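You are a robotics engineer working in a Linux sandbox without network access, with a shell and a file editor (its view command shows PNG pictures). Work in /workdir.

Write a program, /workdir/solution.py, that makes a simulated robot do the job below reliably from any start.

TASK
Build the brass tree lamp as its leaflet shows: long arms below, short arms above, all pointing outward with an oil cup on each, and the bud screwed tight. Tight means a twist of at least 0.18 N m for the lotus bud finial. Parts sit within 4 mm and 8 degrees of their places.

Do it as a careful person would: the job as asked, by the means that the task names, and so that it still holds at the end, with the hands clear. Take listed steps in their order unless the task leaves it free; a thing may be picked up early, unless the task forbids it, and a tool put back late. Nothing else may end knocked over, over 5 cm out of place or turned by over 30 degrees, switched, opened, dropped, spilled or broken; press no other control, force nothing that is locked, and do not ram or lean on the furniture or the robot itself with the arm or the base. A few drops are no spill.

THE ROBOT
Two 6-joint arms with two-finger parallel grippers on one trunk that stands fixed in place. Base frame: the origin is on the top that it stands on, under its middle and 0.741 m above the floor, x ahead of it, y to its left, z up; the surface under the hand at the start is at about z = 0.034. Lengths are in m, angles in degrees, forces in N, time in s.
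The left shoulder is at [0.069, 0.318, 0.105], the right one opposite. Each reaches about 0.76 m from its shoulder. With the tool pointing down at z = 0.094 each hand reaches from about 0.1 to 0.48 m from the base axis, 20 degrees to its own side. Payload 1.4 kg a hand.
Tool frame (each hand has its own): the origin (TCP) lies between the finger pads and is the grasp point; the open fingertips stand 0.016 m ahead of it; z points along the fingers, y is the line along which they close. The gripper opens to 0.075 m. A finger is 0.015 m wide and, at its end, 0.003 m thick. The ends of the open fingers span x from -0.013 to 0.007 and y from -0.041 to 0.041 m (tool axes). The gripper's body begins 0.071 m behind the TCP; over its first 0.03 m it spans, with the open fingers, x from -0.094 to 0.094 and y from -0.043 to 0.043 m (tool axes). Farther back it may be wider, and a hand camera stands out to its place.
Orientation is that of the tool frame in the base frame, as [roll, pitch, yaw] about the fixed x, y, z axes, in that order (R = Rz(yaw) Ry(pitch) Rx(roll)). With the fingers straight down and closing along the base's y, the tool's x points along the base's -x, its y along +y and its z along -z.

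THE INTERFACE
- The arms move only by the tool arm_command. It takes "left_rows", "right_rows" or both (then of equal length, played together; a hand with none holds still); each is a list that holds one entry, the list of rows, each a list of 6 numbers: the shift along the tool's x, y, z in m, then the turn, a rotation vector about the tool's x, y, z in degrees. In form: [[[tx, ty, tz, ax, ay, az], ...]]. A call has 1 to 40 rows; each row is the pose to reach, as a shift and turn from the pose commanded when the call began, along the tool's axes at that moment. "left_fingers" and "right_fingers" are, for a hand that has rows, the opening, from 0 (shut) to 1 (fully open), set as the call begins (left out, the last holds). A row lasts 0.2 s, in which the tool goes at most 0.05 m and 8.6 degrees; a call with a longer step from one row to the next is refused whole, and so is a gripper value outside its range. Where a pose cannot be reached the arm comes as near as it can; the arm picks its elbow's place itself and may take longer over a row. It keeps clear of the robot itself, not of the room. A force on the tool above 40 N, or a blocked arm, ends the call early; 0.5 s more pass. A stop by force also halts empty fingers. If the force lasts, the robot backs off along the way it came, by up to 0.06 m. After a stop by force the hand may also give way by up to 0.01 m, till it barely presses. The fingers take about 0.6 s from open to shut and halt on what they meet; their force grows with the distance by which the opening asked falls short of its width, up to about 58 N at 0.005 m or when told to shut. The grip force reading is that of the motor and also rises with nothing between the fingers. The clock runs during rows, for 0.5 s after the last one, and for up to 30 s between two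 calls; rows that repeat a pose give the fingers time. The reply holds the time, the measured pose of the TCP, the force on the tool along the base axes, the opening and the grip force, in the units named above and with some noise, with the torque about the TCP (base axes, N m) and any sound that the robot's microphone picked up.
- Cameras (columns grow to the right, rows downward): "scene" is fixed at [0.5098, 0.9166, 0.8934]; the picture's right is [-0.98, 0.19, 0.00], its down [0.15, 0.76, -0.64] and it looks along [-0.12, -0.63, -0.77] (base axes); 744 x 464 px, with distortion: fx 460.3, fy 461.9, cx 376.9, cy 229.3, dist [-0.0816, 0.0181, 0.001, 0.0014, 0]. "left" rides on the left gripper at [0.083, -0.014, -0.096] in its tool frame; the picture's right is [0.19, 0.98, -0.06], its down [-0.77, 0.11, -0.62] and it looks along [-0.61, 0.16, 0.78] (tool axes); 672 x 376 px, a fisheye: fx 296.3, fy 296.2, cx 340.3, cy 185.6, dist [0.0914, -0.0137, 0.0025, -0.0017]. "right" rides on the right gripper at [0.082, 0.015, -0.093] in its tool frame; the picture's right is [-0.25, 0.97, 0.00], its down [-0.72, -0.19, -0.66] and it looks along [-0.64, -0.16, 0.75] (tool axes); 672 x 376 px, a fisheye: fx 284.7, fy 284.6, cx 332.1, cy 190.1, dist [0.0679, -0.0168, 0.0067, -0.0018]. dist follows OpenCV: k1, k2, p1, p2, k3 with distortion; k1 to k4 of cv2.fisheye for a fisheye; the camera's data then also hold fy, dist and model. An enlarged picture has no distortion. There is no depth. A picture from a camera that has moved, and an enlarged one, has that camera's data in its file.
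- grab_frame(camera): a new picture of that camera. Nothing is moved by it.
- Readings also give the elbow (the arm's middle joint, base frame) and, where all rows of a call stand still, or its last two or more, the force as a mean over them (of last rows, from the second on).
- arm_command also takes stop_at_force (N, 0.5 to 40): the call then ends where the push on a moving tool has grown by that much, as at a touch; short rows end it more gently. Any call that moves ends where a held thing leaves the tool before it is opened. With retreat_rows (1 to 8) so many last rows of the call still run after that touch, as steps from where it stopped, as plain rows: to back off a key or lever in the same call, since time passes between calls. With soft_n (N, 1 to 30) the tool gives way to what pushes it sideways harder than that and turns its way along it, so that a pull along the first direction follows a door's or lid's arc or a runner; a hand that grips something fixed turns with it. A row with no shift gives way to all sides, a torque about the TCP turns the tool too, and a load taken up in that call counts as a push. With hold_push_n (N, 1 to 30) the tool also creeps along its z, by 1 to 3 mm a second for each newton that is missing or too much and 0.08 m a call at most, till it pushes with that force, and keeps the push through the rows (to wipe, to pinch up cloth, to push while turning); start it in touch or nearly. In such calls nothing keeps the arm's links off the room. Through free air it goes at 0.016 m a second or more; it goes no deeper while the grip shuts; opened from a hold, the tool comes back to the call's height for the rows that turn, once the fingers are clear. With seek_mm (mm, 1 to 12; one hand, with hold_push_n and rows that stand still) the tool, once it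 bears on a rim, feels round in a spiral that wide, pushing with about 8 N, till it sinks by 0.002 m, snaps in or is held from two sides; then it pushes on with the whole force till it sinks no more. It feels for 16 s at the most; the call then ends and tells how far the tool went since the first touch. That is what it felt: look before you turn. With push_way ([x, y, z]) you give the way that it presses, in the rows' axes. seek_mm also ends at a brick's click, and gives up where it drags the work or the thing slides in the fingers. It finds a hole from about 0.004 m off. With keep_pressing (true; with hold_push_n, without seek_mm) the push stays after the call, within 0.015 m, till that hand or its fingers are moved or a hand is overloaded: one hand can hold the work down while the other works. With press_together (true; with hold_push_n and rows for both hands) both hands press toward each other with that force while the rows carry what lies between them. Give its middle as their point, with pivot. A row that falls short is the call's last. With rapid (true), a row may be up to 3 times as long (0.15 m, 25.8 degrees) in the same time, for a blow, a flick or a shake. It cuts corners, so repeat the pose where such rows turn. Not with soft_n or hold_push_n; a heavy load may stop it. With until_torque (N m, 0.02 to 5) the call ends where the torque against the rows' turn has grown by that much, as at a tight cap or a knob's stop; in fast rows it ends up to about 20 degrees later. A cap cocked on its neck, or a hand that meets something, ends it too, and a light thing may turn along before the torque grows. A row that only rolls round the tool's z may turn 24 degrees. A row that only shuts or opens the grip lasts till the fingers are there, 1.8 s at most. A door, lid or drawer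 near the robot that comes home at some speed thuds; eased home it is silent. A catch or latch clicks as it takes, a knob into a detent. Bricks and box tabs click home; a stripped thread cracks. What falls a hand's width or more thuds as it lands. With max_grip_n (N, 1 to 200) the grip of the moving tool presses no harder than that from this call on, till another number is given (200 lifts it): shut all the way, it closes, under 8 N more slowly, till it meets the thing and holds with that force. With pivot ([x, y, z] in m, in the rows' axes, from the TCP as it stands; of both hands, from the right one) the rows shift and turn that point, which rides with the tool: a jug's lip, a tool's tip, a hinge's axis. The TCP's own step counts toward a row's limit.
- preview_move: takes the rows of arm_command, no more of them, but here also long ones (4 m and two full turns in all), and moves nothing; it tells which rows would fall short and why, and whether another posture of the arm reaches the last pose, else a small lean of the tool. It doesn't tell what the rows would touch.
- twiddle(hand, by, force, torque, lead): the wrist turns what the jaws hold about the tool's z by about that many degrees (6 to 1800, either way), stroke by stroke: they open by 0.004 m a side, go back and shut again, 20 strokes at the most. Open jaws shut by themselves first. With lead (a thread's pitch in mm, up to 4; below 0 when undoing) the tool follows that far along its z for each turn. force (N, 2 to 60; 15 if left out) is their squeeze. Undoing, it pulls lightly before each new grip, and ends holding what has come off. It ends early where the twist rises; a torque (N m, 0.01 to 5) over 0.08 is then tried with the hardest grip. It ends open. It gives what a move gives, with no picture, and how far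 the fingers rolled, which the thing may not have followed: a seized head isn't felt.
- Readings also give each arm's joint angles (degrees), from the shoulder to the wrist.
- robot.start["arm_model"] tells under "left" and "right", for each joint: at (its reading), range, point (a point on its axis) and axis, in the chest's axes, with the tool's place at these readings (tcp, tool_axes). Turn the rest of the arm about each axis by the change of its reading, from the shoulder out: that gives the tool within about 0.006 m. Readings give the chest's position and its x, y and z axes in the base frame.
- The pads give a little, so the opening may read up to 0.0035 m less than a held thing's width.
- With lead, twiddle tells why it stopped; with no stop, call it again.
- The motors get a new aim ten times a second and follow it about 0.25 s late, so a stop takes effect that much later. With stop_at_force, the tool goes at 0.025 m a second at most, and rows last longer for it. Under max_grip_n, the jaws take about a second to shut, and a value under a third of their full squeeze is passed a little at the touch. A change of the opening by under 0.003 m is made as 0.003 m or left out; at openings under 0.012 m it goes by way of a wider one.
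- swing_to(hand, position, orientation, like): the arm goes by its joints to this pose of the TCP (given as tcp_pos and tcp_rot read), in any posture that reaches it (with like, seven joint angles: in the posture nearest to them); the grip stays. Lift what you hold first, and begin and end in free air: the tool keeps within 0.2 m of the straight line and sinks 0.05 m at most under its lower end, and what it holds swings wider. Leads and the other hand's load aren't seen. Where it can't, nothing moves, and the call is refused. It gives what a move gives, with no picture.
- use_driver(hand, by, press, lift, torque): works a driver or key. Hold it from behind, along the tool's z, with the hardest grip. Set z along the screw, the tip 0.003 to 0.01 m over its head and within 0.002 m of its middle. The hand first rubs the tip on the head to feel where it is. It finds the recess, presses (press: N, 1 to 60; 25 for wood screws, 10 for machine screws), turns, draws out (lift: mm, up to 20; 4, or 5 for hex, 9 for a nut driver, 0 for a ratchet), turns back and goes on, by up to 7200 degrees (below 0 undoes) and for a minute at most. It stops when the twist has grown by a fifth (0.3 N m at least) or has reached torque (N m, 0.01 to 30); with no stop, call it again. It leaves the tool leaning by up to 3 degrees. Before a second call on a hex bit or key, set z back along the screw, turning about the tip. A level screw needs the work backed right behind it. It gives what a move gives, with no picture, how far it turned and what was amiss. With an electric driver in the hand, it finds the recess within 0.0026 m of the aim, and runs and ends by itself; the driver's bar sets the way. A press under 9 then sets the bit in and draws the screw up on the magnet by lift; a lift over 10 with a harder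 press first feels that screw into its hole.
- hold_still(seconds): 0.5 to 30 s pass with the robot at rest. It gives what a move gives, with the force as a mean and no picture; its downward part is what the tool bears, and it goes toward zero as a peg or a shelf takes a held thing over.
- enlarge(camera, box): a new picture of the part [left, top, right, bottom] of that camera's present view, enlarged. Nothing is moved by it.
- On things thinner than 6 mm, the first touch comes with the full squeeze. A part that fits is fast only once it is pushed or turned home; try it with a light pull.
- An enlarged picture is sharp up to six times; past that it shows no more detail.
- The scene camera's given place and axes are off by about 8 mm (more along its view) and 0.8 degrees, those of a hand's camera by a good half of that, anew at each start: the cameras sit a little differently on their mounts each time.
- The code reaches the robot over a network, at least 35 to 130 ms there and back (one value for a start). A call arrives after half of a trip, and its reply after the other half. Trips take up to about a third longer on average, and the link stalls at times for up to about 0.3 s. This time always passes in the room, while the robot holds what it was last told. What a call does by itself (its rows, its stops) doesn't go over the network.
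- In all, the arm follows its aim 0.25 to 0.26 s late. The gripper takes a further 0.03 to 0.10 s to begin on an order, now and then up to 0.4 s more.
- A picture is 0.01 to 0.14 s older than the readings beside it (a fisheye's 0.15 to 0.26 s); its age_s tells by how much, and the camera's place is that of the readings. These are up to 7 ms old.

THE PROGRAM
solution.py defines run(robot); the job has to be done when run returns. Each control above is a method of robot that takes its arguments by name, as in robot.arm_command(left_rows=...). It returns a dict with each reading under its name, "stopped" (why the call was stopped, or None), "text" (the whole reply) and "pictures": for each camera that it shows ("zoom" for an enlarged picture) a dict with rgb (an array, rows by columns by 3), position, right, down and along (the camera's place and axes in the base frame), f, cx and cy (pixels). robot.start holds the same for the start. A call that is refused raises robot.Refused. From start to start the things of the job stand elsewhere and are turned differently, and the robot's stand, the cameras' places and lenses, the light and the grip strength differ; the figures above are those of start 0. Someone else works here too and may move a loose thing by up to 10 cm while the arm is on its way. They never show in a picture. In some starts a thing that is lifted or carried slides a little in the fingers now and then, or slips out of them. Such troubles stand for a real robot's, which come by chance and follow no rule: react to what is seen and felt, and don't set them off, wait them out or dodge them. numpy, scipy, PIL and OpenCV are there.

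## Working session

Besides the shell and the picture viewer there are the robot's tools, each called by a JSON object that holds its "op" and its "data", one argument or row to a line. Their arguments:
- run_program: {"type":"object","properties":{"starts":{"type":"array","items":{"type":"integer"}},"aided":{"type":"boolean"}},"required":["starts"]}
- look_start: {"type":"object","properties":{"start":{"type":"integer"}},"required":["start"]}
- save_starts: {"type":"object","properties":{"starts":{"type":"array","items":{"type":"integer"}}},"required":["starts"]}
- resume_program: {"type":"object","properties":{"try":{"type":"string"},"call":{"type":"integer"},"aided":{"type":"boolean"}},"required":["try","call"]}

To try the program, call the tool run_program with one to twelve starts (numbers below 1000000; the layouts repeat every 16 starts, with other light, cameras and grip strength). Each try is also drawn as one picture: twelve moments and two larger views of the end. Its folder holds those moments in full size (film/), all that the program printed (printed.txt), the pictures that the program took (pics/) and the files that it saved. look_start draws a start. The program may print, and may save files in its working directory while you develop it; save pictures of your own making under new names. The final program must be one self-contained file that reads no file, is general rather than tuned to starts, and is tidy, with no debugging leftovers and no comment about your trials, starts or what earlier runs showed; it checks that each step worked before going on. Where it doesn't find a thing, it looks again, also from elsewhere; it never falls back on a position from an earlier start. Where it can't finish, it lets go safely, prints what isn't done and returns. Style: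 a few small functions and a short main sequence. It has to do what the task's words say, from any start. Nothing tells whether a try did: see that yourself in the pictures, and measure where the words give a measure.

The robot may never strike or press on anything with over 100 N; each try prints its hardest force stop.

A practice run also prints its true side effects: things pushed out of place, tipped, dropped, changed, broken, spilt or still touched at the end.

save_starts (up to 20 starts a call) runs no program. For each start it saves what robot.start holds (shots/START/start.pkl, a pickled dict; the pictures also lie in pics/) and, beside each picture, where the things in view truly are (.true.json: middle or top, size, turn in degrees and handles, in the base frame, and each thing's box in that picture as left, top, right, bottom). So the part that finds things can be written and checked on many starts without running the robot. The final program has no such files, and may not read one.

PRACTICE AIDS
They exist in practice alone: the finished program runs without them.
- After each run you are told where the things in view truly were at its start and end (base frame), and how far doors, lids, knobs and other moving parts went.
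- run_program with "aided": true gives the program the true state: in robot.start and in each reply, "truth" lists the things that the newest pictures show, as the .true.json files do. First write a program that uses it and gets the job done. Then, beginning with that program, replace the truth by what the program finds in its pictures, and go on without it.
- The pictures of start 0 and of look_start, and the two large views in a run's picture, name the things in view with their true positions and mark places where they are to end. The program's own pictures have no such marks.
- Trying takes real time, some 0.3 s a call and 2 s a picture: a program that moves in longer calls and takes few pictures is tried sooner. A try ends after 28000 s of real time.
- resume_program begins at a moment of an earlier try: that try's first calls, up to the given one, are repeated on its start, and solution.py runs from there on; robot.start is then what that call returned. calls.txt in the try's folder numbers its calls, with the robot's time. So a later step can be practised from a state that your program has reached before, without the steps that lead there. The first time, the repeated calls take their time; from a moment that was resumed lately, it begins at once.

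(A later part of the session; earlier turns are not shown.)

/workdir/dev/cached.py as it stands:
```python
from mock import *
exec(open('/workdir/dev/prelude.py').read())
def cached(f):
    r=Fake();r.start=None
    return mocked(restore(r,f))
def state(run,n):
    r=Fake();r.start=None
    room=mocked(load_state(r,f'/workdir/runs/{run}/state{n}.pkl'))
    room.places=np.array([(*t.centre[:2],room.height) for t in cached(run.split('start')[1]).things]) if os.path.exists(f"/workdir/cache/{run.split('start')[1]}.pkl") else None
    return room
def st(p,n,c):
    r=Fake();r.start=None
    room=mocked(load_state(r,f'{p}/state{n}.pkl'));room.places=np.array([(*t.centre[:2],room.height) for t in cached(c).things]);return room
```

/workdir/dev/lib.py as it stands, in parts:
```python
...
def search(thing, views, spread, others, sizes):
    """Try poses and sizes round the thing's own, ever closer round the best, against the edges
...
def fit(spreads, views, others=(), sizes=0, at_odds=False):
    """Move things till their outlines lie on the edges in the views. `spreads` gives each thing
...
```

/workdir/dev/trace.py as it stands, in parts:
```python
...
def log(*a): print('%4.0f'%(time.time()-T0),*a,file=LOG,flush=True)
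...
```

View /workdir/view/m.png

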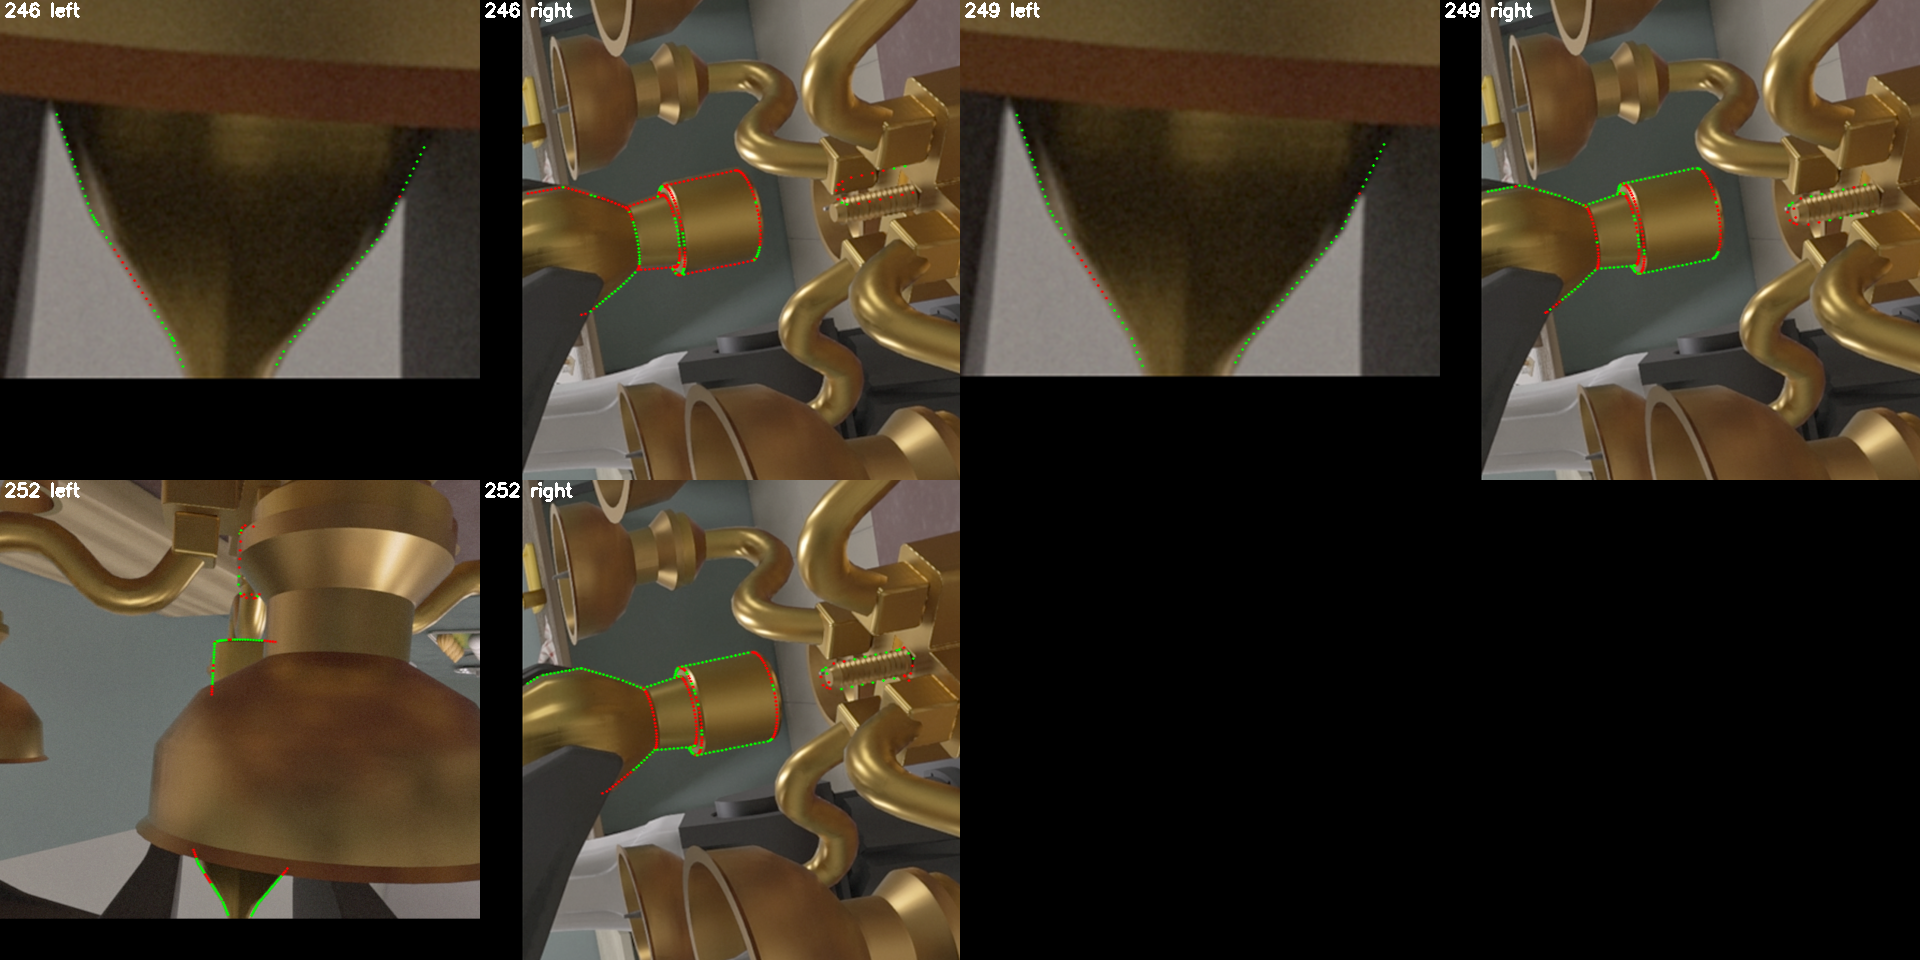

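```bash
cd /workdir/runs/039_start41; (awk '/WORK 14 /,/WORK 16 /' log.txt | sed -n '/insert/,$p';  awk '/WORK 8 /,/WORK 10 /' log.txt; awk '/WORK 25 /,/WORK 26 /' log.txt) | grep -v 'glide settle' | cut -c1-170 | sed 's/  */ /g; s/ T \[.*//'
```

```text
1588 insert right cup
1600 fit105 cup q0.89 [-0.4 0.1 0.4] [0.1 0.2 0.8] long arm q0.91 [ 0.2 -1. -1. ] [-0.1 0.1 0.2]
1614 glide slide_on [0.8 1. 3.8] [ 0.3 -0.2 0. ] z139.2 F [-0.3 -0.4 -0.2]
1617 glide slide_on [0.4 0. 1.9] [0.1 0. 0.1] z137.4 F [-0.1 -1. -0.5]
1618 glide slide_on [0.8 0.3 2.9] [ 0.1 0. -0. ] z134.3 F [ 0.4 -0.1 -0.1]
1622 glide slide_on [0.1 0. 2. ] [0.2 0.1 0.1] z133.5 F [-0.1 -0.5 -0.4]
1624 glide slide_on [-0.5 -0.1 2. ] [0.1 0.1 0.1] z129.5 F [0.5 0.2 0.8]
1628 fit106 cup q0.45 [-2.2 1.9 0.1] [ 0.9 0.1 -0.7] long arm q0.74 [ 0.2 -2.3 -2.8] [-0.8 -0.6 -0.6]
1628 fit107 cup q0.89 [-2.2 1.3 -0.6] [-0.2 -0.2 0.8] long arm q0.80 [-1.3 1.2 -0. ] [-0.4 -0.2 0.3]
1628 SETBACK the cup is not on its seat
1633 glide insert [2.6 0.9 6.3] [ 0.2 -0.3 -0.2] z166.7 F [ 0. 0. -1.2]
1633 WORK 15 t 1157.9 cpu 277
1640 insert right cup
1655 fit108 cup q0.87 [ 2.5 -1.3 0.4] [-0.2 -0.1 4.3] long arm q0.89 [ 0.2 -0.9 0.7] [ 0. 0.1 -0.7]
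1658 glide line_up [2.8 0.3 3.3] [-0.2 -0.1 -0.1] z159.0 F [0.8 1.7 0. ]
1661 fit109 cup q0.87 [-0.4 0.3 -0.1] [ 0.1 0.1 -1.3] long arm q0.86 [ 0.5 -0.1 0.3] [-0. -0. -0.1]
1674 glide slide_on [ 1. -1.1 -0.2] [-0.1 0. -0.1] z136.0 F [1.1 1.2 0.1]
1676 glide slide_on [0.9 0.1 1.7] [ 0. 0. -0.] z133.9 F [0.1 1.3 0.6]
1679 glide slide_on [ 0.2 -0.6 1.2] [-0.2 0.1 -0. ] z129.5 F [-0.3 1.3 0.4]
1683 fit110 cup q0.86 [-0.7 0.6 -0.4] [-0. -0.2 -0.1] long arm q0.60 [ 0. -1.3 -0.9] [ 0.5 -0.4 -1.7]
1683 fit111 cup q0.86 [-0.7 0.6 -0.4] [-0. -0.2 -0.2] long arm q0.60 [ 1.7 0.4 -0.5] [-0.4 -0.1 0.2]
1684 fit112 cup q0.86 [-0.5 0.5 -0.4] [ 0. -0.3 -2.6] long arm q0.50 [ 3.6 3.1 -0.5] [ 0.2 -0.7 2.3]
1684 fit113 cup q0.85 [-0.5 0.5 -0.4] [-0.2 -0.3 8.8] long arm q0.51 [ 3.6 3. -0.6] [ 0.2 -0.6 2.3]
1684 fit114 cup q0.84 [-0.5 0.5 -0.4] [-0.1 -0.3 2.9] long arm q0.49 [3.6 3. 0.1] [-0. -1. 2.3]
1685 fit115 cup q0.84 [-0.6 0.6 -0.4] [ 0.1 -0.3 -2.9] long arm q0.57 [-4.3 -6.7 -0.5] [ 1.2 -1.4 -6.8]
1685 SETBACK the cup is not on its seat
1694 glide insert [1.7 0.5 2.4] [-0.2 -0. 0. ] z163.5 F [ 0.6 0.9 -1.7]
1694 WORK 16 t 1194.5 cpu 288
 925 WORK 8 t 647.5 cpu 167
 930 insert right long arm
 949 fit38 long arm q0.79 [ 1.1 0.8 -0.2] [-0.2 0.5 0.4] large cross q0.76 [ 1.6 -0.1 0.1] [ 0.1 -0.2 -0.1]
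 967 glide slide_on [0.2 1. 3. ] [ 0.4 -0.3 0.2] z116.2 F [-0.5 0.2 1. ]
 971 glide slide_on [-0.3 1.2 2.4] [ 0.5 -0.3 0.5] z115.7 F [0.7 0.3 1.8]
 973 glide slide_on [0.1 2.4 6.8] [ 1.2 -0.7 0.6] z114.3 F [-1.3 -0.1 6.4]
 978 glide slide_on [-0.2 2.1 2.3] [ 0.6 -0.2 0.5] z109.8 F [-1.1 -1.4 -1.6]
 980 glide slide_on [0.1 1.6 2.5] [ 0.6 -0.1 0.5] z104.2 F [0. 0.6 0.3]
 985 glide slide_on [-0.2 1.3 1.1] [ 0.5 -0.2 0.5] z102.9 F [-0.7 0.3 -0.2]
 987 glide slide_on [-0.6 1.7 1. ] [ 0.6 -0.2 0.6] z96.9 F [1.2 2.2 0.6]
 992 fit39 long arm q0.72 [-2.7 -2.8 0.3] [-2.5 0.8 -1.6] large cross q0.65 [-2.2 -0.7 -1.1] [-1.2 0. -0.3]
 992 fit40 long arm q0.71 [-2.7 -2.7 0.3] [-2.6 0.9 -1.6] large cross q0.64 [-2.2 -0.7 -1. ] [-1.3 0. -0.3]
 992 fit41 long arm q0.72 [-2.7 -2.7 0.3] [-2.7 1. -1.5] large cross q0.66 [-2.3 -0.7 -1. ] [-1.3 0.1 -0.5]
 993 fit42 long arm q0.71 [-2.7 -2.7 0.3] [-2.7 1. -1.5] large cross q0.65 [-2.3 -0.7 -1. ] [-1.3 0. -0.4]
 993 fit43 long arm q0.67 [-2.5 -2.7 0.3] [-2.9 1.1 -1.3] large cross q0.64 [-1.5 -2.1 -1.8] [-1.1 -0.5 -0.7]
 994 fit44 long arm q0.71 [-2.7 -2.7 0.3] [-2.7 1. -1.5] large cross q0.65 [-2.3 -0.7 -1. ] [-1.3 0. -0.4]
 994 SETBACK the long arm is not on its seat
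1002 glide insert [2.7 0.6 1.7] [-0.4 -0.1 -0.3] z138.9 F [-0.4 -0.6 -0.9]
1002 WORK 9 t 687.9 cpu 176
1002 put_down right
1039 glide reach [1.5 0.5 1.6] [ 0.2 -0.4 -0.2] z16.2 F [-0.5 1.1 1.7]
1039 fingers right 18.5 -> 18.5 0.1 F [ 0. 0.7 -0.9]
1042 glide let_go [2.1 0.5 0.1] [ 0.1 -0.1 -0.1] z87.6 F [1.2 0.5 0.8]
1043 fit45 long arm q0.25 [-12.5 -0.6 -3.5] [-2.5 -3.3 6.6]
1043 fit46 long arm q0.17 [-12.2 0.3 -5.5] [-0.9 -8.4 6.3]
1043 fit47 long arm q0.32 [ -7.4 -0.1 -12.3] [ 6.1 -21.2 2.8]
1043 fit48 long arm q0.35 [ -9.5 -0.2 -12.4] [ 1.9 -18.9 3.7]
1043 fit49 long arm q0.13 [-6.4 2.5 -6.4] [ 18.2 -31.3 -0.3]
1043 fit50 long arm q0.28 [ -4.1 -0.4 -16.2] [ 8.3 -24.7 1.4]
1043 SETBACK the long arm is not where it should be
1043 WORK 10 t 717.4 cpu 180
2526 WORK 25 t 1801.9 cpu 390
2529 insert right short arm
2544 fit170 short arm q0.79 [ 2.6 -1.2 0.7] [-0.3 -0.3 -0.1] small cross q0.79 [ 0.9 -0.3 0.8] [-0.3 -0.1 0. ]
2563 glide slide_on [-0.3 -0.3 -0.3] [-0.1 0.1 -0. ] z192.7 F [-0.7 0.9 0. ]
2568 glide slide_on [-0.2 -0.4 -0.5] [-0.2 0.1 0.1] z186.8 F [ 0.1 -0.3 -0.7]
2572 glide slide_on [-0.2 -0.6 -0.9] [-0.1 0.1 0.1] z180.6 F [-0.4 2.8 0.6]
2576 glide slide_on [-0.4 0. 1.5] [ 0.3 -0.2 0.1] z177.2 F [-0.9 0.6 2. ]
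2582 fit171 short arm q0.78 [-2.9 -0.2 0.5] [ 0.4 -0.5 0.2] small cross q0.68 [-1.3 -0.7 0.5] [ 0.7 -0.9 0.4]
2583 fit172 short arm q0.71 [-3.5 -1.2 0.1] [ 0.4 -0.4 0.3] small cross q0.67 [-2.2 -2.2 0. ] [ 0.5 -0.8 0.2]
2584 fit173 short arm q0.78 [-4.4 -2.7 -0.5] [ 0.5 -0.2 -0.1] small cross q0.70 [-3.1 -3.4 -0.6] [ 0.5 -0.5 0.2]
2584 fit174 short arm q0.78 [-4.6 -3. -0.6] [ 0.6 -0.1 -0.2] small cross q0.69 [-3.3 -3.7 -0.7] [ 0.5 -0.4 0.2]
2585 fit175 short arm q0.77 [-4.7 -3.2 -0.7] [ 0.6 -0.1 -0.2] small cross q0.69 [-3.4 -3.9 -0.8] [ 0.5 -0.4 0.1]
2585 fit176 short arm q0.77 [-4.8 -3.2 -0.7] [ 0.6 -0.1 -0.2] small cross q0.69 [-3.4 -3.9 -0.8] [ 0.5 -0.4 0.1]
2585 SETBACK the short arm is not on its seat
2604 glide insert [3.7 1. 8.6] [ 0.4 -0.5 -0. ] z225.6 F [-1.4 -1.8 -2. ]
2604 WORK 26 t 1835.6 cpu 399
```

```bash
cd /workdir/dev; cat > /tmp/a.py <<'E'
from cached import *
import re
for run in ['039_start41','039_start35','039_start37','039_start40','039_start43']:
    out={'left':[],'right':[]};z=None
    for l in open(f'/workdir/runs/{run}/log.txt'):
        if m:=re.search(r' insert (left|right)',l): h=m[1]
        if 'glide slide_on' in l: z=float(re.search(r' z([\d.]+)',l)[1])
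        elif 'glide' in l: z=None
        if (m:=re.search(r'  fit(\d+)',l)) and z:
            vs=pickle.load(open(f'/workdir/runs/{run}/fit{m[1]}.pkl','rb'))[3]
            v=[v for v in vs if v['name']==h][0];out[h].append(round((v['pose']@inv(v['hand'][0]))[2,3]*1e3-z,1));z=None
    print(run,{k:list(map(float,v)) for k,v in out.items()})
E
OMP_NUM_THREADS=1 python3 - < /tmp/a.py; awk '/WORK 25 /,/WORK 26 /' ../runs/039_start41/log.txt | grep settle | cut -c1-100
```

```text
039_start41 {'left': [0.1, 0.3, -0.1, -0.3, -0.2, -0.2, 0.2, 0.5, -0.3, -0.1, -0.4, -0.1, -0.4, -0.1, 0.1], 'right': [0.3, 4.7, 4.4, 1.6, 4.5, 6.9, 7.0, 6.4, 5.2, 3.2, 5.5, 7.1, 6.1]}
039_start35 {'left': [-0.2, 0.4, 1.4, 0.1, -0.5, 0.5, -0.8, 0.2, 0.1, -0.2, -0.4, -0.3, -0.0, -0.0], 'right': [0.5, -0.2, 1.0, 0.3, 0.2, -0.7]}
039_start37 {'left': [-0.2, -0.2, -0.2, -0.1, -0.1, -0.5, -0.2, 0.1, 0.1, -0.4, -0.2, -0.1], 'right': [-0.1, 0.0, -0.5, 0.1, 0.1, 1.5, 0.5, -0.2]}
039_start40 {'left': [0.3, 0.2, 1.0, 0.4, 0.1, 0.2, 0.3, 0.4, 0.1, 1.2, 0.3, 0.4, 0.4], 'right': [0.3, -0.4, -0.5, -0.2, -0.2, -0.7, 1.7]}
039_start43 {'left': [0.2, 0.2, 0.2, -0.1, -0.3, 0.5, 0.1, -0.2, 0.2, 0.4], 'right': [0.6, 0.0, -0.4, -0.5, -0.1, 0.0, 0.3, -0.7, -0.4, -0.1]}
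2548     glide settle [ 3.  -0.   6.5] [ 0.1 -0.4  0. ] z206.6 F [ 0.5  0.7 -1. ] T [0.01 0.01 0.02]
2551     glide settle [1.4 0.  1.2] [ 0.  -0.3 -0.3] z201.2 F [ 0.1  0.4 -0.2] T [0.01 0.   0.  ]
2554     glide settle [ 0.9 -1.3 -1.9] [-0.5  0.2 -0.1] z198.2 F [1.3 0.4 0. ] T [ 0.    0.01 -0.02]
2557     glide settle [0.4 0.6 1.1] [ 0.3 -0.1 -0. ] z201.1 F [ 0.2 -1.8 -1.3] T [ 0.   -0.02 -0.02]
```

```bash
cd /workdir/runs/039_start41; awk '/WORK 40 /,/WORK 41 /' log.txt | awk '/  fit/{n++; if(n>16) next} 1' | cut -c1-190 | sed 's/  */ /g; s/is not where it should be/lost/' | head -60; grep -h TEXT ../039_start{35,41,43}/log.txt | grep reach | cut -c1-420
```

```text
3851 WORK 40 t 2621.1 cpu 548
3851 review_lamp
3851 look_about
3891 fit283 foot q0.36 [-6.7 1.2 -0. ] [ 0. -0. -0.]
3892 fit284 small cross q0.22 [-0.5 -1. -0. ] [-0. 0. 27.2]
3892 fit285 cup q0.06 [-1. 2.3 -0.5] [-0.4 -0.2 0. ]
3892 inspect cup
3900 fit286 cup q0.16 [ 0.1 0.9 -0.4] [ 0.4 -0.3 -0.1] short arm q0.16 [1.8 1.8 0.1] [-0.8 0.4 -3.3]
3901 fit287 cup q0.20 [ 7.1 -2.3 2.7] [-0.8 -0. 0. ] short arm q0.15 [2.5 4.4 1.6] [-3.9 3.7 -1.7]
3901 fit288 cup q0.22 [8.2 1.6 2.9] [1. 0. 0.6] short arm q0.19 [ 6.2 11.5 1.9] [ 0.1 5.7 -0.9]
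3902 fit289 cup q0.23 [4.2 3.5 6.8] [-2.9 0.3 -5. ] short arm q0.19 [ 3.9 1. -1.4] [-2.6 9.5 -4. ]
3902 fit290 cup q0.24 [14.9 -1.5 0.2] [ 0.6 -0.3 -3.2] short arm q0.23 [11.8 7.3 -2.4] [-6.8 1. 6.9]
3902 fit291 cup q0.22 [5.4 0.1 8.9] [-7.8 -3. 0.1] short arm q0.22 [ 0.3 9.7 12. ] [-8.2 3.8 3. ]
3902 SETBACK the cup lost
3914 fit292 cup q0.14 [ 0.3 1. -1.7] [-0.3 0.1 -1. ] short arm q0.25 [0.7 0.3 0.7] [-0.6 0.6 -1.9]
3914 fit293 cup q0.32 [1.4 3.4 2.2] [-2.3 -0.5 -0.9] short arm q0.21 [-2.4 0.5 -0.2] [ 3.5 1.5 -3. ]
3915 fit294 cup q0.36 [ 1.7 10.8 6.5] [-1.6 -0.4 2.4] short arm q0.49 [7.3 2.3 2.4] [ -5.1 1.7 -24.2]
3915 fit295 cup q0.69 [ 2. 11.6 3.5] [-0.7 -0.2 -4.3] short arm q0.47 [ 4.7 7.7 -8. ] [ -4.9 2.8 -25.1]
3915 fit296 cup q0.65 [-3.6 14.1 -2.8] [-1.3 -0.5 5.1] short arm q0.58 [ 5.2 -0.6 -6.4] [ -0.7 0.1 -27.5]
3916 fit297 cup q0.76 [-6.6 25.4 1.8] [-0.7 -0.1 -2.4] short arm q0.34 [ 5.8 -1.3 2.6] [ -0.8 5.4 -24.7]
3916 SETBACK the cup is not on its seat
3940 fit298 cup q0.95 [-1.2 1.2 5.3] [0.4 0. 1.3] short arm q0.80 [-2.3 3.9 4.3] [0.4 1.4 2.4]
3941 inspect cup
3950 TEXT ['heard: thud'] [21.0, 9.5, -0.8, 71.9, -37.2, -90.0] [39.8, 25.6, -15.4, 17.1, 75.4, -101.4]
3958 SETBACK the cup lost
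3971 SETBACK the cup lost
3982 SETBACK the cup lost
3983 inspect cup
3995 SETBACK the cup lost
4010 SETBACK the cup lost
4023 SETBACK the cup lost
4023 inspect cup
4035 SETBACK the cup lost
4048 SETBACK the cup lost
4063 SETBACK the cup lost
4064 inspect cup
4073 SETBACK the cup lost
4084 SETBACK the cup is not on its seat
4095 inspect cup
4104 SETBACK the cup lost
4116 SETBACK the cup lost
4130 SETBACK the cup lost
4130 inspect long arm
4142 SETBACK the long arm lost
4157 SETBACK the long arm lost
4176 SETBACK the long arm lost
4177 inspect long arm
4197 SETBACK the long arm lost
4219 inspect cup
4231 inspect short arm
4244 SETBACK the short arm lost
4260 SETBACK the short arm lost
4277 SETBACK the short arm lost
4277 inspect cup
4292 inspect bud
4305 SETBACK the bud lost
4317 SETBACK the bud lost
4325 SETBACK the bud lost
4326 inspect long arm
4363 inspect long arm
 614     TEXT ["right hand out of reach, approached as far as the arm can: row 8 (row 8: the arm would meet the robot's body; short by 0.0 m and 0.0 degrees)"] [73.0, 31.2, 24.1, -23.9, -19.0, 83.0] [0.0, -41.9, -0.2, 62.5, 0.0, 0.5]
1255     TEXT ['right hand out of reach, approached as far as the arm can: row 5 (row 5: the arm would meet the other arm; short by 0.009 m and 4.0 degrees)'] [45.8, -1.5, 25.5, 8.9, 45.7, -65.5] [-26.2, 28.3, -31.2, 74.4, -67.1, -42.0]
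2961     TEXT ["right hand out of reach, approached as far as the arm can: row 6 (row 6: the arm would meet the robot's body; short by 0.005 m and 0.0 degrees)"] [95.3, -36.0, 57.4, 58.3, -24.1, 53.8] [-0.3, -41.7, -0.5, 62.0, 0.2, -0.3]
2962     TEXT ["right hand out of reach, approached as far as the arm can: row 2 (row 2: the arm would meet the robot's body; short by 0.003 m and 0.0 degrees)"] [97.3, -36.8, 55.1, 62.0, -24.2, 55.9] [-0.3, -41.7, -0.5, 62.0, 0.2, -0.3]
2971     TEXT ["right hand out of reach, approached as far as the arm can: row 4 (row 4: the arm would meet the robot's body; short by 0.006 m and 0.0 degrees)"] [94.8, -36.2, 55.9, 60.3, -23.3, 54.4] [-0.3, -41.7, -0.5, 62.0, 0.2, -0.3]
2972     TEXT ["right hand out of reach, approached as far as the arm can: row 1 (row 1: the arm would meet the robot's body; short by 0.006 m and 0.0 degrees)"] [94.9, -36.2, 55.7, 60.5, -23.3, 54.3] [-0.3, -41.7, -0.5, 62.0, 0.2, -0.3]
2979     TEXT ["right hand out of reach, approached as far as the arm can: row 4 (row 4: the arm would meet the robot's body; short by 0.008 m and 0.0 degrees)"] [95.3, -35.5, 55.0, 61.1, -23.0, 54.5] [-0.3, -41.7, -0.5, 62.0, 0.2, -0.3]
2980     TEXT ["right hand out of reach, approached as far as the arm can: row 1 (row 1: the arm would meet the robot's body; short by 0.003 m and 0.0 degrees)"] [96.0, -36.0, 54.3, 62.3, -23.0, 55.2] [-0.3, -41.7, -0.5, 62.0, 0.2, -0.3]
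2987     TEXT ["right hand out of reach, approached as far as the arm can: row 4 (row 4: the arm would meet the robot's body; short by 0.007 m and 0.0 degrees)"] [95.1, -35.3, 55.6, 60.1, -23.0, 54.5] [-0.3, -41.7, -0.5, 62.0, 0.2, -0.3]
2989     TEXT ["right hand out of reach, approached as far as the arm can: row 2 (row 2: the arm would meet the robot's body; short by 0.005 m and 0.0 degrees)"] [96.9, -36.1, 53.6, 63.5, -23.1, 56.1] [-0.3, -41.7, -0.5, 62.0, 0.2, -0.3]
1210     TEXT ["right hand out of reach, approached as far as the arm can: row 4 (row 4: the arm would meet the robot's body; short by 0.004 m and 1.0 degrees)"] [88.9, 32.9, 3.7, 23.7, -42.7, 48.9] [0.4, -42.0, 0.1, 61.8, -0.7, 0.5]
```

```bash
cd /workdir && wc -l src/*.py && cat src/20_arm.py
```

```text
    88 src/10_geometry.py
   282 src/20_arm.py
   157 src/30_view.py
   107 src/40_calibrate.py
   144 src/50_shapes.py
   138 src/55_fit.py
   137 src/58_find.py
   144 src/60_room.py
    83 src/70_survey.py
    62 src/75_sight.py
   171 src/80_plan.py
   173 src/85_handle.py
   157 src/87_clear.py
    74 src/88_screw.py
   143 src/90_main.py
  2060 total
# ---------------------------------------------------------------- the arms

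LINKS = [((0, 0, 0.105), Z), ((0.02, 0, 0), Y), ((0, 0, 0.264), Y),
         ((0.245, 0, 0.06), Y), ((0.074, 0, 0), Z), ((0, 0, 0), X)]
FLANGE = shift([0.1663, 0, -0.044]) @ turn(Y, 90)
LIMITS = np.array([[-145, -88, -71, -88, -88, -118], [145, 118, 85, 88, 88, 118]])
MASSES = [(1, 1.47, (0, 0, 0.132)), (2, 0.98, (0.12, 0, 0.054)), (3, 0.47, (0.06, 0, 0.055)),
          (4, 0.4, (0.035, 0, 0)), (6, 0.7, (-0.04, 0, -0.1))]
WIDEST, FINGERTIP = 0.075, 0.016
FRICTION = np.array([0.2, 0.55, -0.7, 0.55, 0.55, 0.55])

# How an arm may differ from its readings: a rigid move, joint zeros, flex per N m, camera bracket.
ERROR_MEAN = np.r_[np.zeros(12), 0, 0.05, 0.055, 0.33, 0.57, 0, np.zeros(6)]
ERROR_SPREAD = np.r_[[15 * MM] * 3, 1.5, 1.5, 0.7, 0.7, 1, 1, 3, 3, 3, 1e-3, 0.02, 0.02, 0.05, 0.1, 1e-3,
                     4 * MM, 4 * MM, 8 * MM, [0.45] * 3]


def link_frames(stand, q):
    """The frames of the six links and of the tool."""
    frames = [stand]
    for i, (offset, axis) in enumerate(LINKS):
        frames.append(frames[-1] @ shift(offset) @ turn(axis, q[..., i]))
    return frames[1:] + [frames[-1] @ FLANGE]


def joint_angles(stand, T):
    """Inverse kinematics. A pose beyond reach gives an elbow angle outside LIMITS."""
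    T = inv(stand) @ T @ inv(FLANGE)
    heading = np.degrees(np.arctan2(T[..., 1, 3], T[..., 0, 3]))
    T = turn(Z, -heading) @ T
    pitch = np.arctan2(-T[..., 2, 0], T[..., 0, 0])
    out = T[..., 0, 3] - 0.02 - 0.074 * np.cos(pitch)
    up = T[..., 2, 3] - 0.105 + 0.074 * np.sin(pitch)
    upper, fore = 0.264, np.hypot(0.245, 0.06)
    bend = np.arccos(np.clip((out**2 + up**2 - upper**2 - fore**2) / (2 * upper * fore), -1, 1))
    shoulder = np.arctan2(out, up) - np.arctan2(fore * np.sin(bend), upper + fore * np.cos(bend))
    elbow = bend - np.arctan2(0.245, 0.06)
    W = turn(Y, -np.degrees(pitch)) @ T
    rest = [shoulder, elbow, pitch - shoulder - elbow,
            np.arctan2(W[..., 1, 0], W[..., 0, 0]), np.arctan2(W[..., 2, 1], W[..., 2, 2])]
    return np.stack([heading, *np.degrees(rest)], -1)


def gravity_torques(frames):
    torques = np.zeros(frames[0].shape[:-2] + (6,))
    for link, mass, centre in MASSES:
        for i, (_, axis) in enumerate(LINKS[:link + 1]):
            lever = (frames[link] @ [*centre, 1] - frames[i][..., 3])[..., :3]
            moment = np.cross(lever, -9.81 * mass * Z)
            torques[..., i] += (moment * (frames[i][..., :3, :3] @ axis)).sum(-1)
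    return torques


def balls(start, end, radius, spacing=1.2):
    """A row of balls (x, y, z, radius), given in mm."""
    count = int(np.ceil(norm(np.subtract(end, start)) / (spacing * radius))) + 1
    return np.c_[np.linspace(start, end, count), np.full(count, radius)] * MM


def moved(T, spheres):
    centres = apply(T, spheres[..., :3])
    return np.concatenate([centres, np.broadcast_to(spheres[..., 3:], centres.shape[:-1] + (1,))], -1)


def finger_balls():
    rows, z = [], 14.3
    while z > -72:
        radius = np.interp(z, [-66, -12, 14.3], [14, 3.6, 1.7])
        heel = np.interp(z, [-66, -43, 16], [-94, -55, -5])
        rows.append(balls((5.5 - radius, radius, z), (heel + radius, radius, z), radius, 1.6))
        z -= 1.7 * radius
    return np.vstack(rows)


FINGER = finger_balls()
PALM = np.vstack([balls((-78, y, -88), (-8, y, -88), 20) for y in (-28, 0, 28)]
                 + [balls((-44, 0, -120), (-44, 0, -175), 36)])
ELBOW = MM * np.array([(x, y, z, 42) for x, z in ((0, 0), (30, 45), (70, 60)) for y in (-30, 30)])
LIMBS = {1: balls((0, 0, 70), (0, 0, 264), 47), 2: np.vstack([ELBOW, balls((105, 0, 58), (245, 0, 60), 43)]),
         3: balls((74, 0, 62), (74, 0, 62), 42)}
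POLE = np.vstack([balls((0, 0, 10), (0, 0, 60), 66), balls((0, 0, 50), (-200, 0, 600), 58)])


class Hand:
    """One arm with its gripper and camera. Poses and joint angles are the true ones, as far as
    the errors of its readings are known."""

    def __init__(self, robot, name):
        self.robot, self.name, self.reply = robot, name, robot.start
        self.stand = shift([0.06, 0.3 if name == "left" else -0.3, 0])
        self.lens = robot.start["pictures"][name]
        self.bracket = inv(self.reading) @ camera_pose(self.lens)
        self.set_errors(ERROR_MEAN)
        self.forget_aim()
        self.opening = self.read("opening")
        self.mate = self.load = self.grip = None
        back = (self.bracket @ [0, 0, -0.014, 1])[:3] / MM
        self.palm = np.vstack([PALM, balls(back, back, 21), balls(back, (-15, 0, -135), 11)])
        self.gaze = balls(back, (0, 0, 0), 12)
        self.base = moved(self.stand, np.vstack(
            [balls((0, 0, 30), (0, 0, 105), 66)]
            + [balls((x, -95, -6), (x, 95, -6), 18) for x in (-26, 0, 26)]))

    def set_errors(self, errors):
        self.errors = errors
        self.mount = self.bracket @ screw(errors[18:])

    def read(self, name):
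        return np.array(self.reply[f"{self.name}_{name}"])

    @property
    def reading(self):
        T = shift(self.read("tcp_pos"))
        T[:3, :3] = Rotation.from_euler("xyz", self.read("tcp_rot"), degrees=True).as_matrix()
        return T

    @property
    def pose(self):
        return self.true_pose(self.reading)

    @property
    def q(self):
        return self.joints(self.pose)

    def tool(self, q):
        return link_frames(self.stand, np.asarray(q, float))[-1]

    def joints(self, T):
        return joint_angles(self.stand, T)

    def bend(self, q):
        """How far the joints truly are from these readings. The rigid part fades at full stretch."""
        frames = link_frames(np.eye(4), q)
        axes = np.stack([T[..., :3, :3] @ axis for T, (_, axis) in zip(frames, LINKS)], -1)
        origins = np.stack([T[..., :3, 3] for T in frames[:6]], -1)
        moves = np.concatenate([np.radians(np.cross(origins, axes, axis=-2)), axes], -2)
        rigid = inv(moves + 1e-9 * np.eye(6)) @ self.errors[:6]
        rigid /= np.abs(rigid / 8.6).max(-1, keepdims=True).clip(1)
        return rigid + self.errors[6:12] + self.errors[12:18] * gravity_torques(frames)

    def unbent(self, q, rounds=5):
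        read = q
        for _ in range(rounds):
            read = (q - self.bend(read)).clip(LIMITS[0] - 4)
        return read

    def true_pose(self, reading):
        q = self.joints(reading)
        return self.tool(q + self.bend(q))

    def slack(self, q):
        """Degrees left to the nearest joint limit, or to the wrist standing over the shoulder."""
        a, b, c = np.moveaxis(np.radians(np.cumsum(q[..., 1:4], -1)), -1, 0)
        wrist = 0.02 + 0.264 * np.sin(a) + 0.245 * np.cos(b) + 0.06 * np.sin(b) + 0.074 * np.cos(c)
        left = np.minimum(np.minimum(q - LIMITS[0], LIMITS[1] - q).min(-1), (wrist - 0.05) * 200)
        read = self.unbent(q[left > 0], 1)
        left[left > 0] = np.minimum(left[left > 0], np.minimum(read - LIMITS[0], LIMITS[1] - read).min(-1))
        return left

    def gripper(self, opening):
        """The balls that cover fingers, palm and camera, in the tool frame."""
        finger = FINGER + [0, opening / 2, 0, 0]
        return np.vstack([finger, finger * [1, -1, 1, 1], self.palm])

    def carried(self):
        """The balls that cover what it holds, in the tool frame."""
        return self.load and moved(inv(self.grip), self.load.shape.balls)

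    def body(self, q, opening, load=None):
        """The balls that cover the gripper, a load and the arm."""
        frames = link_frames(self.stand, q)
        front = self.gripper(opening) if load is None else np.vstack([self.gripper(opening), load])
        return np.concatenate([moved(frames[-1], front)]
                              + [moved(frames[i], limb) for i, limb in LIMBS.items()], -2)

    def bulk(self, q=None):
        """What the other arm has to keep out of: only fingers and load may be approached closely."""
        body = self.body(self.q if q is None else q, self.opening, self.carried())
        body[..., 3] += 0.02 * (body[..., 3] > 0.015)
        return body.reshape(-1, 4)

    def play(self, poses, **options):
        """Run through the poses, one a row."""
        aims = self.tool(self.unbent(self.joints(np.array(poses))) + self.trim)
        aims, self.goal = through([self.aim, *aims], 0.049, 8.5), poses[-1]
        for i in range(0, len(aims), 20):
            self.command(aims[i:i + 20], **options)

    def command(self, aims, **options):
        rows = unscrew(inv(self.aim) @ aims)
        self.reply = self.robot.arm_command(**{f"{self.name}_rows": [rows.tolist()]}, **options)
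        self.mate.reply, self.aim = self.reply, aims[-1]
        if stopped := self.reply["stopped"] or "out of reach" in self.reply["text"]:
            self.forget_aim()
        if thing := self.load:
            thing.pose = self.pose @ inv(self.grip)
            if self.read("opening") < 0.4 * self.opening or "left the tool" in self.reply["text"]:
                self.load, thing.lost = None, True
                raise Setback(f"the {thing.kind} slipped from the fingers")
        if stopped and "torque grew" not in self.reply["text"]:
            raise Setback(f"the {self.name} arm was stopped: {self.reply['stopped'] or 'out of reach'}")

    def forget_aim(self):
        self.goal, self.aim, self.trim, self.aim_known = self.pose, self.reading, np.zeros(6), False

    def anchor(self):
        """Rows count from the last aim, which a stop leaves unknown: set it anew, in free air."""
        if not self.aim_known:
            self.forget_aim()
            with suppress(self.robot.Refused):
                self.reply = self.robot.swing_to(
                    hand=self.name, position=self.read("tcp_pos").tolist(),
                    orientation=self.read("tcp_rot").tolist(), like=self.read("joint angles").tolist())
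                self.aim_known = True

    def sweep(self, goal):
        """Turn all joints evenly to the goal, in rows as long as they may be, and ease in."""
        q = np.linspace(self.joints(self.goal), goal, 200)
        steps = unscrew(inv(self.tool(q[:-1])) @ self.tool(q[1:]))
        effort = np.maximum(norm(steps[:, :3], axis=1) / 0.046, norm(steps[:, 3:], axis=1) / 8)
        total = np.r_[0, np.cumsum(np.maximum(effort, np.abs(q[1] - q[0]).max() / 14))]
        marks = np.linspace(0, total[-1], int(total[-1]) + 2)[1:]
        marks = np.r_[marks[:-1], total[-1] - marks[0] * np.array([0.3, 0, 0])]
        self.play(self.tool(np.stack([np.interp(marks, total, a) for a in q.T], -1)))

    def follow(self, route):
        self.anchor()
        self.trim = np.zeros(6)
        for goal in route:
            self.sweep(goal)

    def glide(self, *goals, tremble=True):
        """Go straight from goal to goal, and shake off the joints' friction with a fading tremble."""
        poses = through([self.goal, *goals], 0.01, 5)
        swings = np.linspace(1, 0, 8) * (-1)**np.arange(8) if tremble else [0]
        self.play([*poses, *self.tool(self.joints(poses[-1]) + np.outer(swings, FRICTION))])

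    def settle(self, goal):
        """Glide to a goal in free air, and make up for the sag under the load."""
        for gain in (0.9, 0.6, 0.4, 0.3):
            self.glide(goal)
            if not 0.8 * MM < norm((self.pose - goal)[:3, 3]) < 0.015:
                break
            self.trim = self.trim + gain * (self.joints(goal) - self.q)

    def press(self, poses, force):
        """Run through the poses while bearing down, and go on bearing down."""
        self.play(poses, hold_push_n=force, push_way=(-self.aim[2, :3]).tolist(), keep_pressing=True)

    def relax(self):
        """Stop pushing."""
        self.trim = np.zeros(6)
        self.play([self.pose])

    def set_fingers(self, opening, **options):
        self.command(np.array([self.aim]), **{f"{self.name}_fingers": min(opening / WIDEST, 1)},
                     **options)
        self.opening = float(self.read("opening"))

    def enlarge(self, box):
        return self.robot.enlarge(camera=self.name, box=[int(v) for v in box])["pictures"]["zoom"]

    def look(self, points):
        """A picture enlarged round the points."""
        height, width = self.lens["rgb"].shape[:2]
        rays = unit(apply(inv(self.pose @ self.mount), points))
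        angle = np.arccos(rays[:, 2:])
        pixels = (unit(rays[:, :2]) * angle * (1 + self.lens["dist"][0] * angle**2)
                  * self.lens["f"] + [self.lens["cx"], self.lens["cy"]])
        half = np.clip(np.ptp(pixels, axis=0).max() / 2 + 18, 45, 150)
        centre = np.clip((pixels.min(0) + pixels.max(0)) / 2, half, [width - half, height - half])
        return View(self, self.enlarge([*centre - half, *centre + half]))

    def look_round(self):
        """All that the camera sees beyond the fingers, pieced together from enlarged pictures."""
        wide = dict(rgb=np.zeros((600, 1400, 3), np.uint8), f=480, cx=700, cy=460)
        for left in (50, 382, 216):
            tile = self.enlarge([left, 0, left + 240, 240])
            k = wide["f"] / tile["f"]
            M = np.array([[k, 0, wide["cx"] - k * tile["cx"]], [0, k, wide["cy"] - k * tile["cy"]]])
            cv2.warpAffine(tile["rgb"], M, (1400, 600), wide["rgb"], borderMode=cv2.BORDER_TRANSPARENT)
        return View(self, {**tile, **wide})
```

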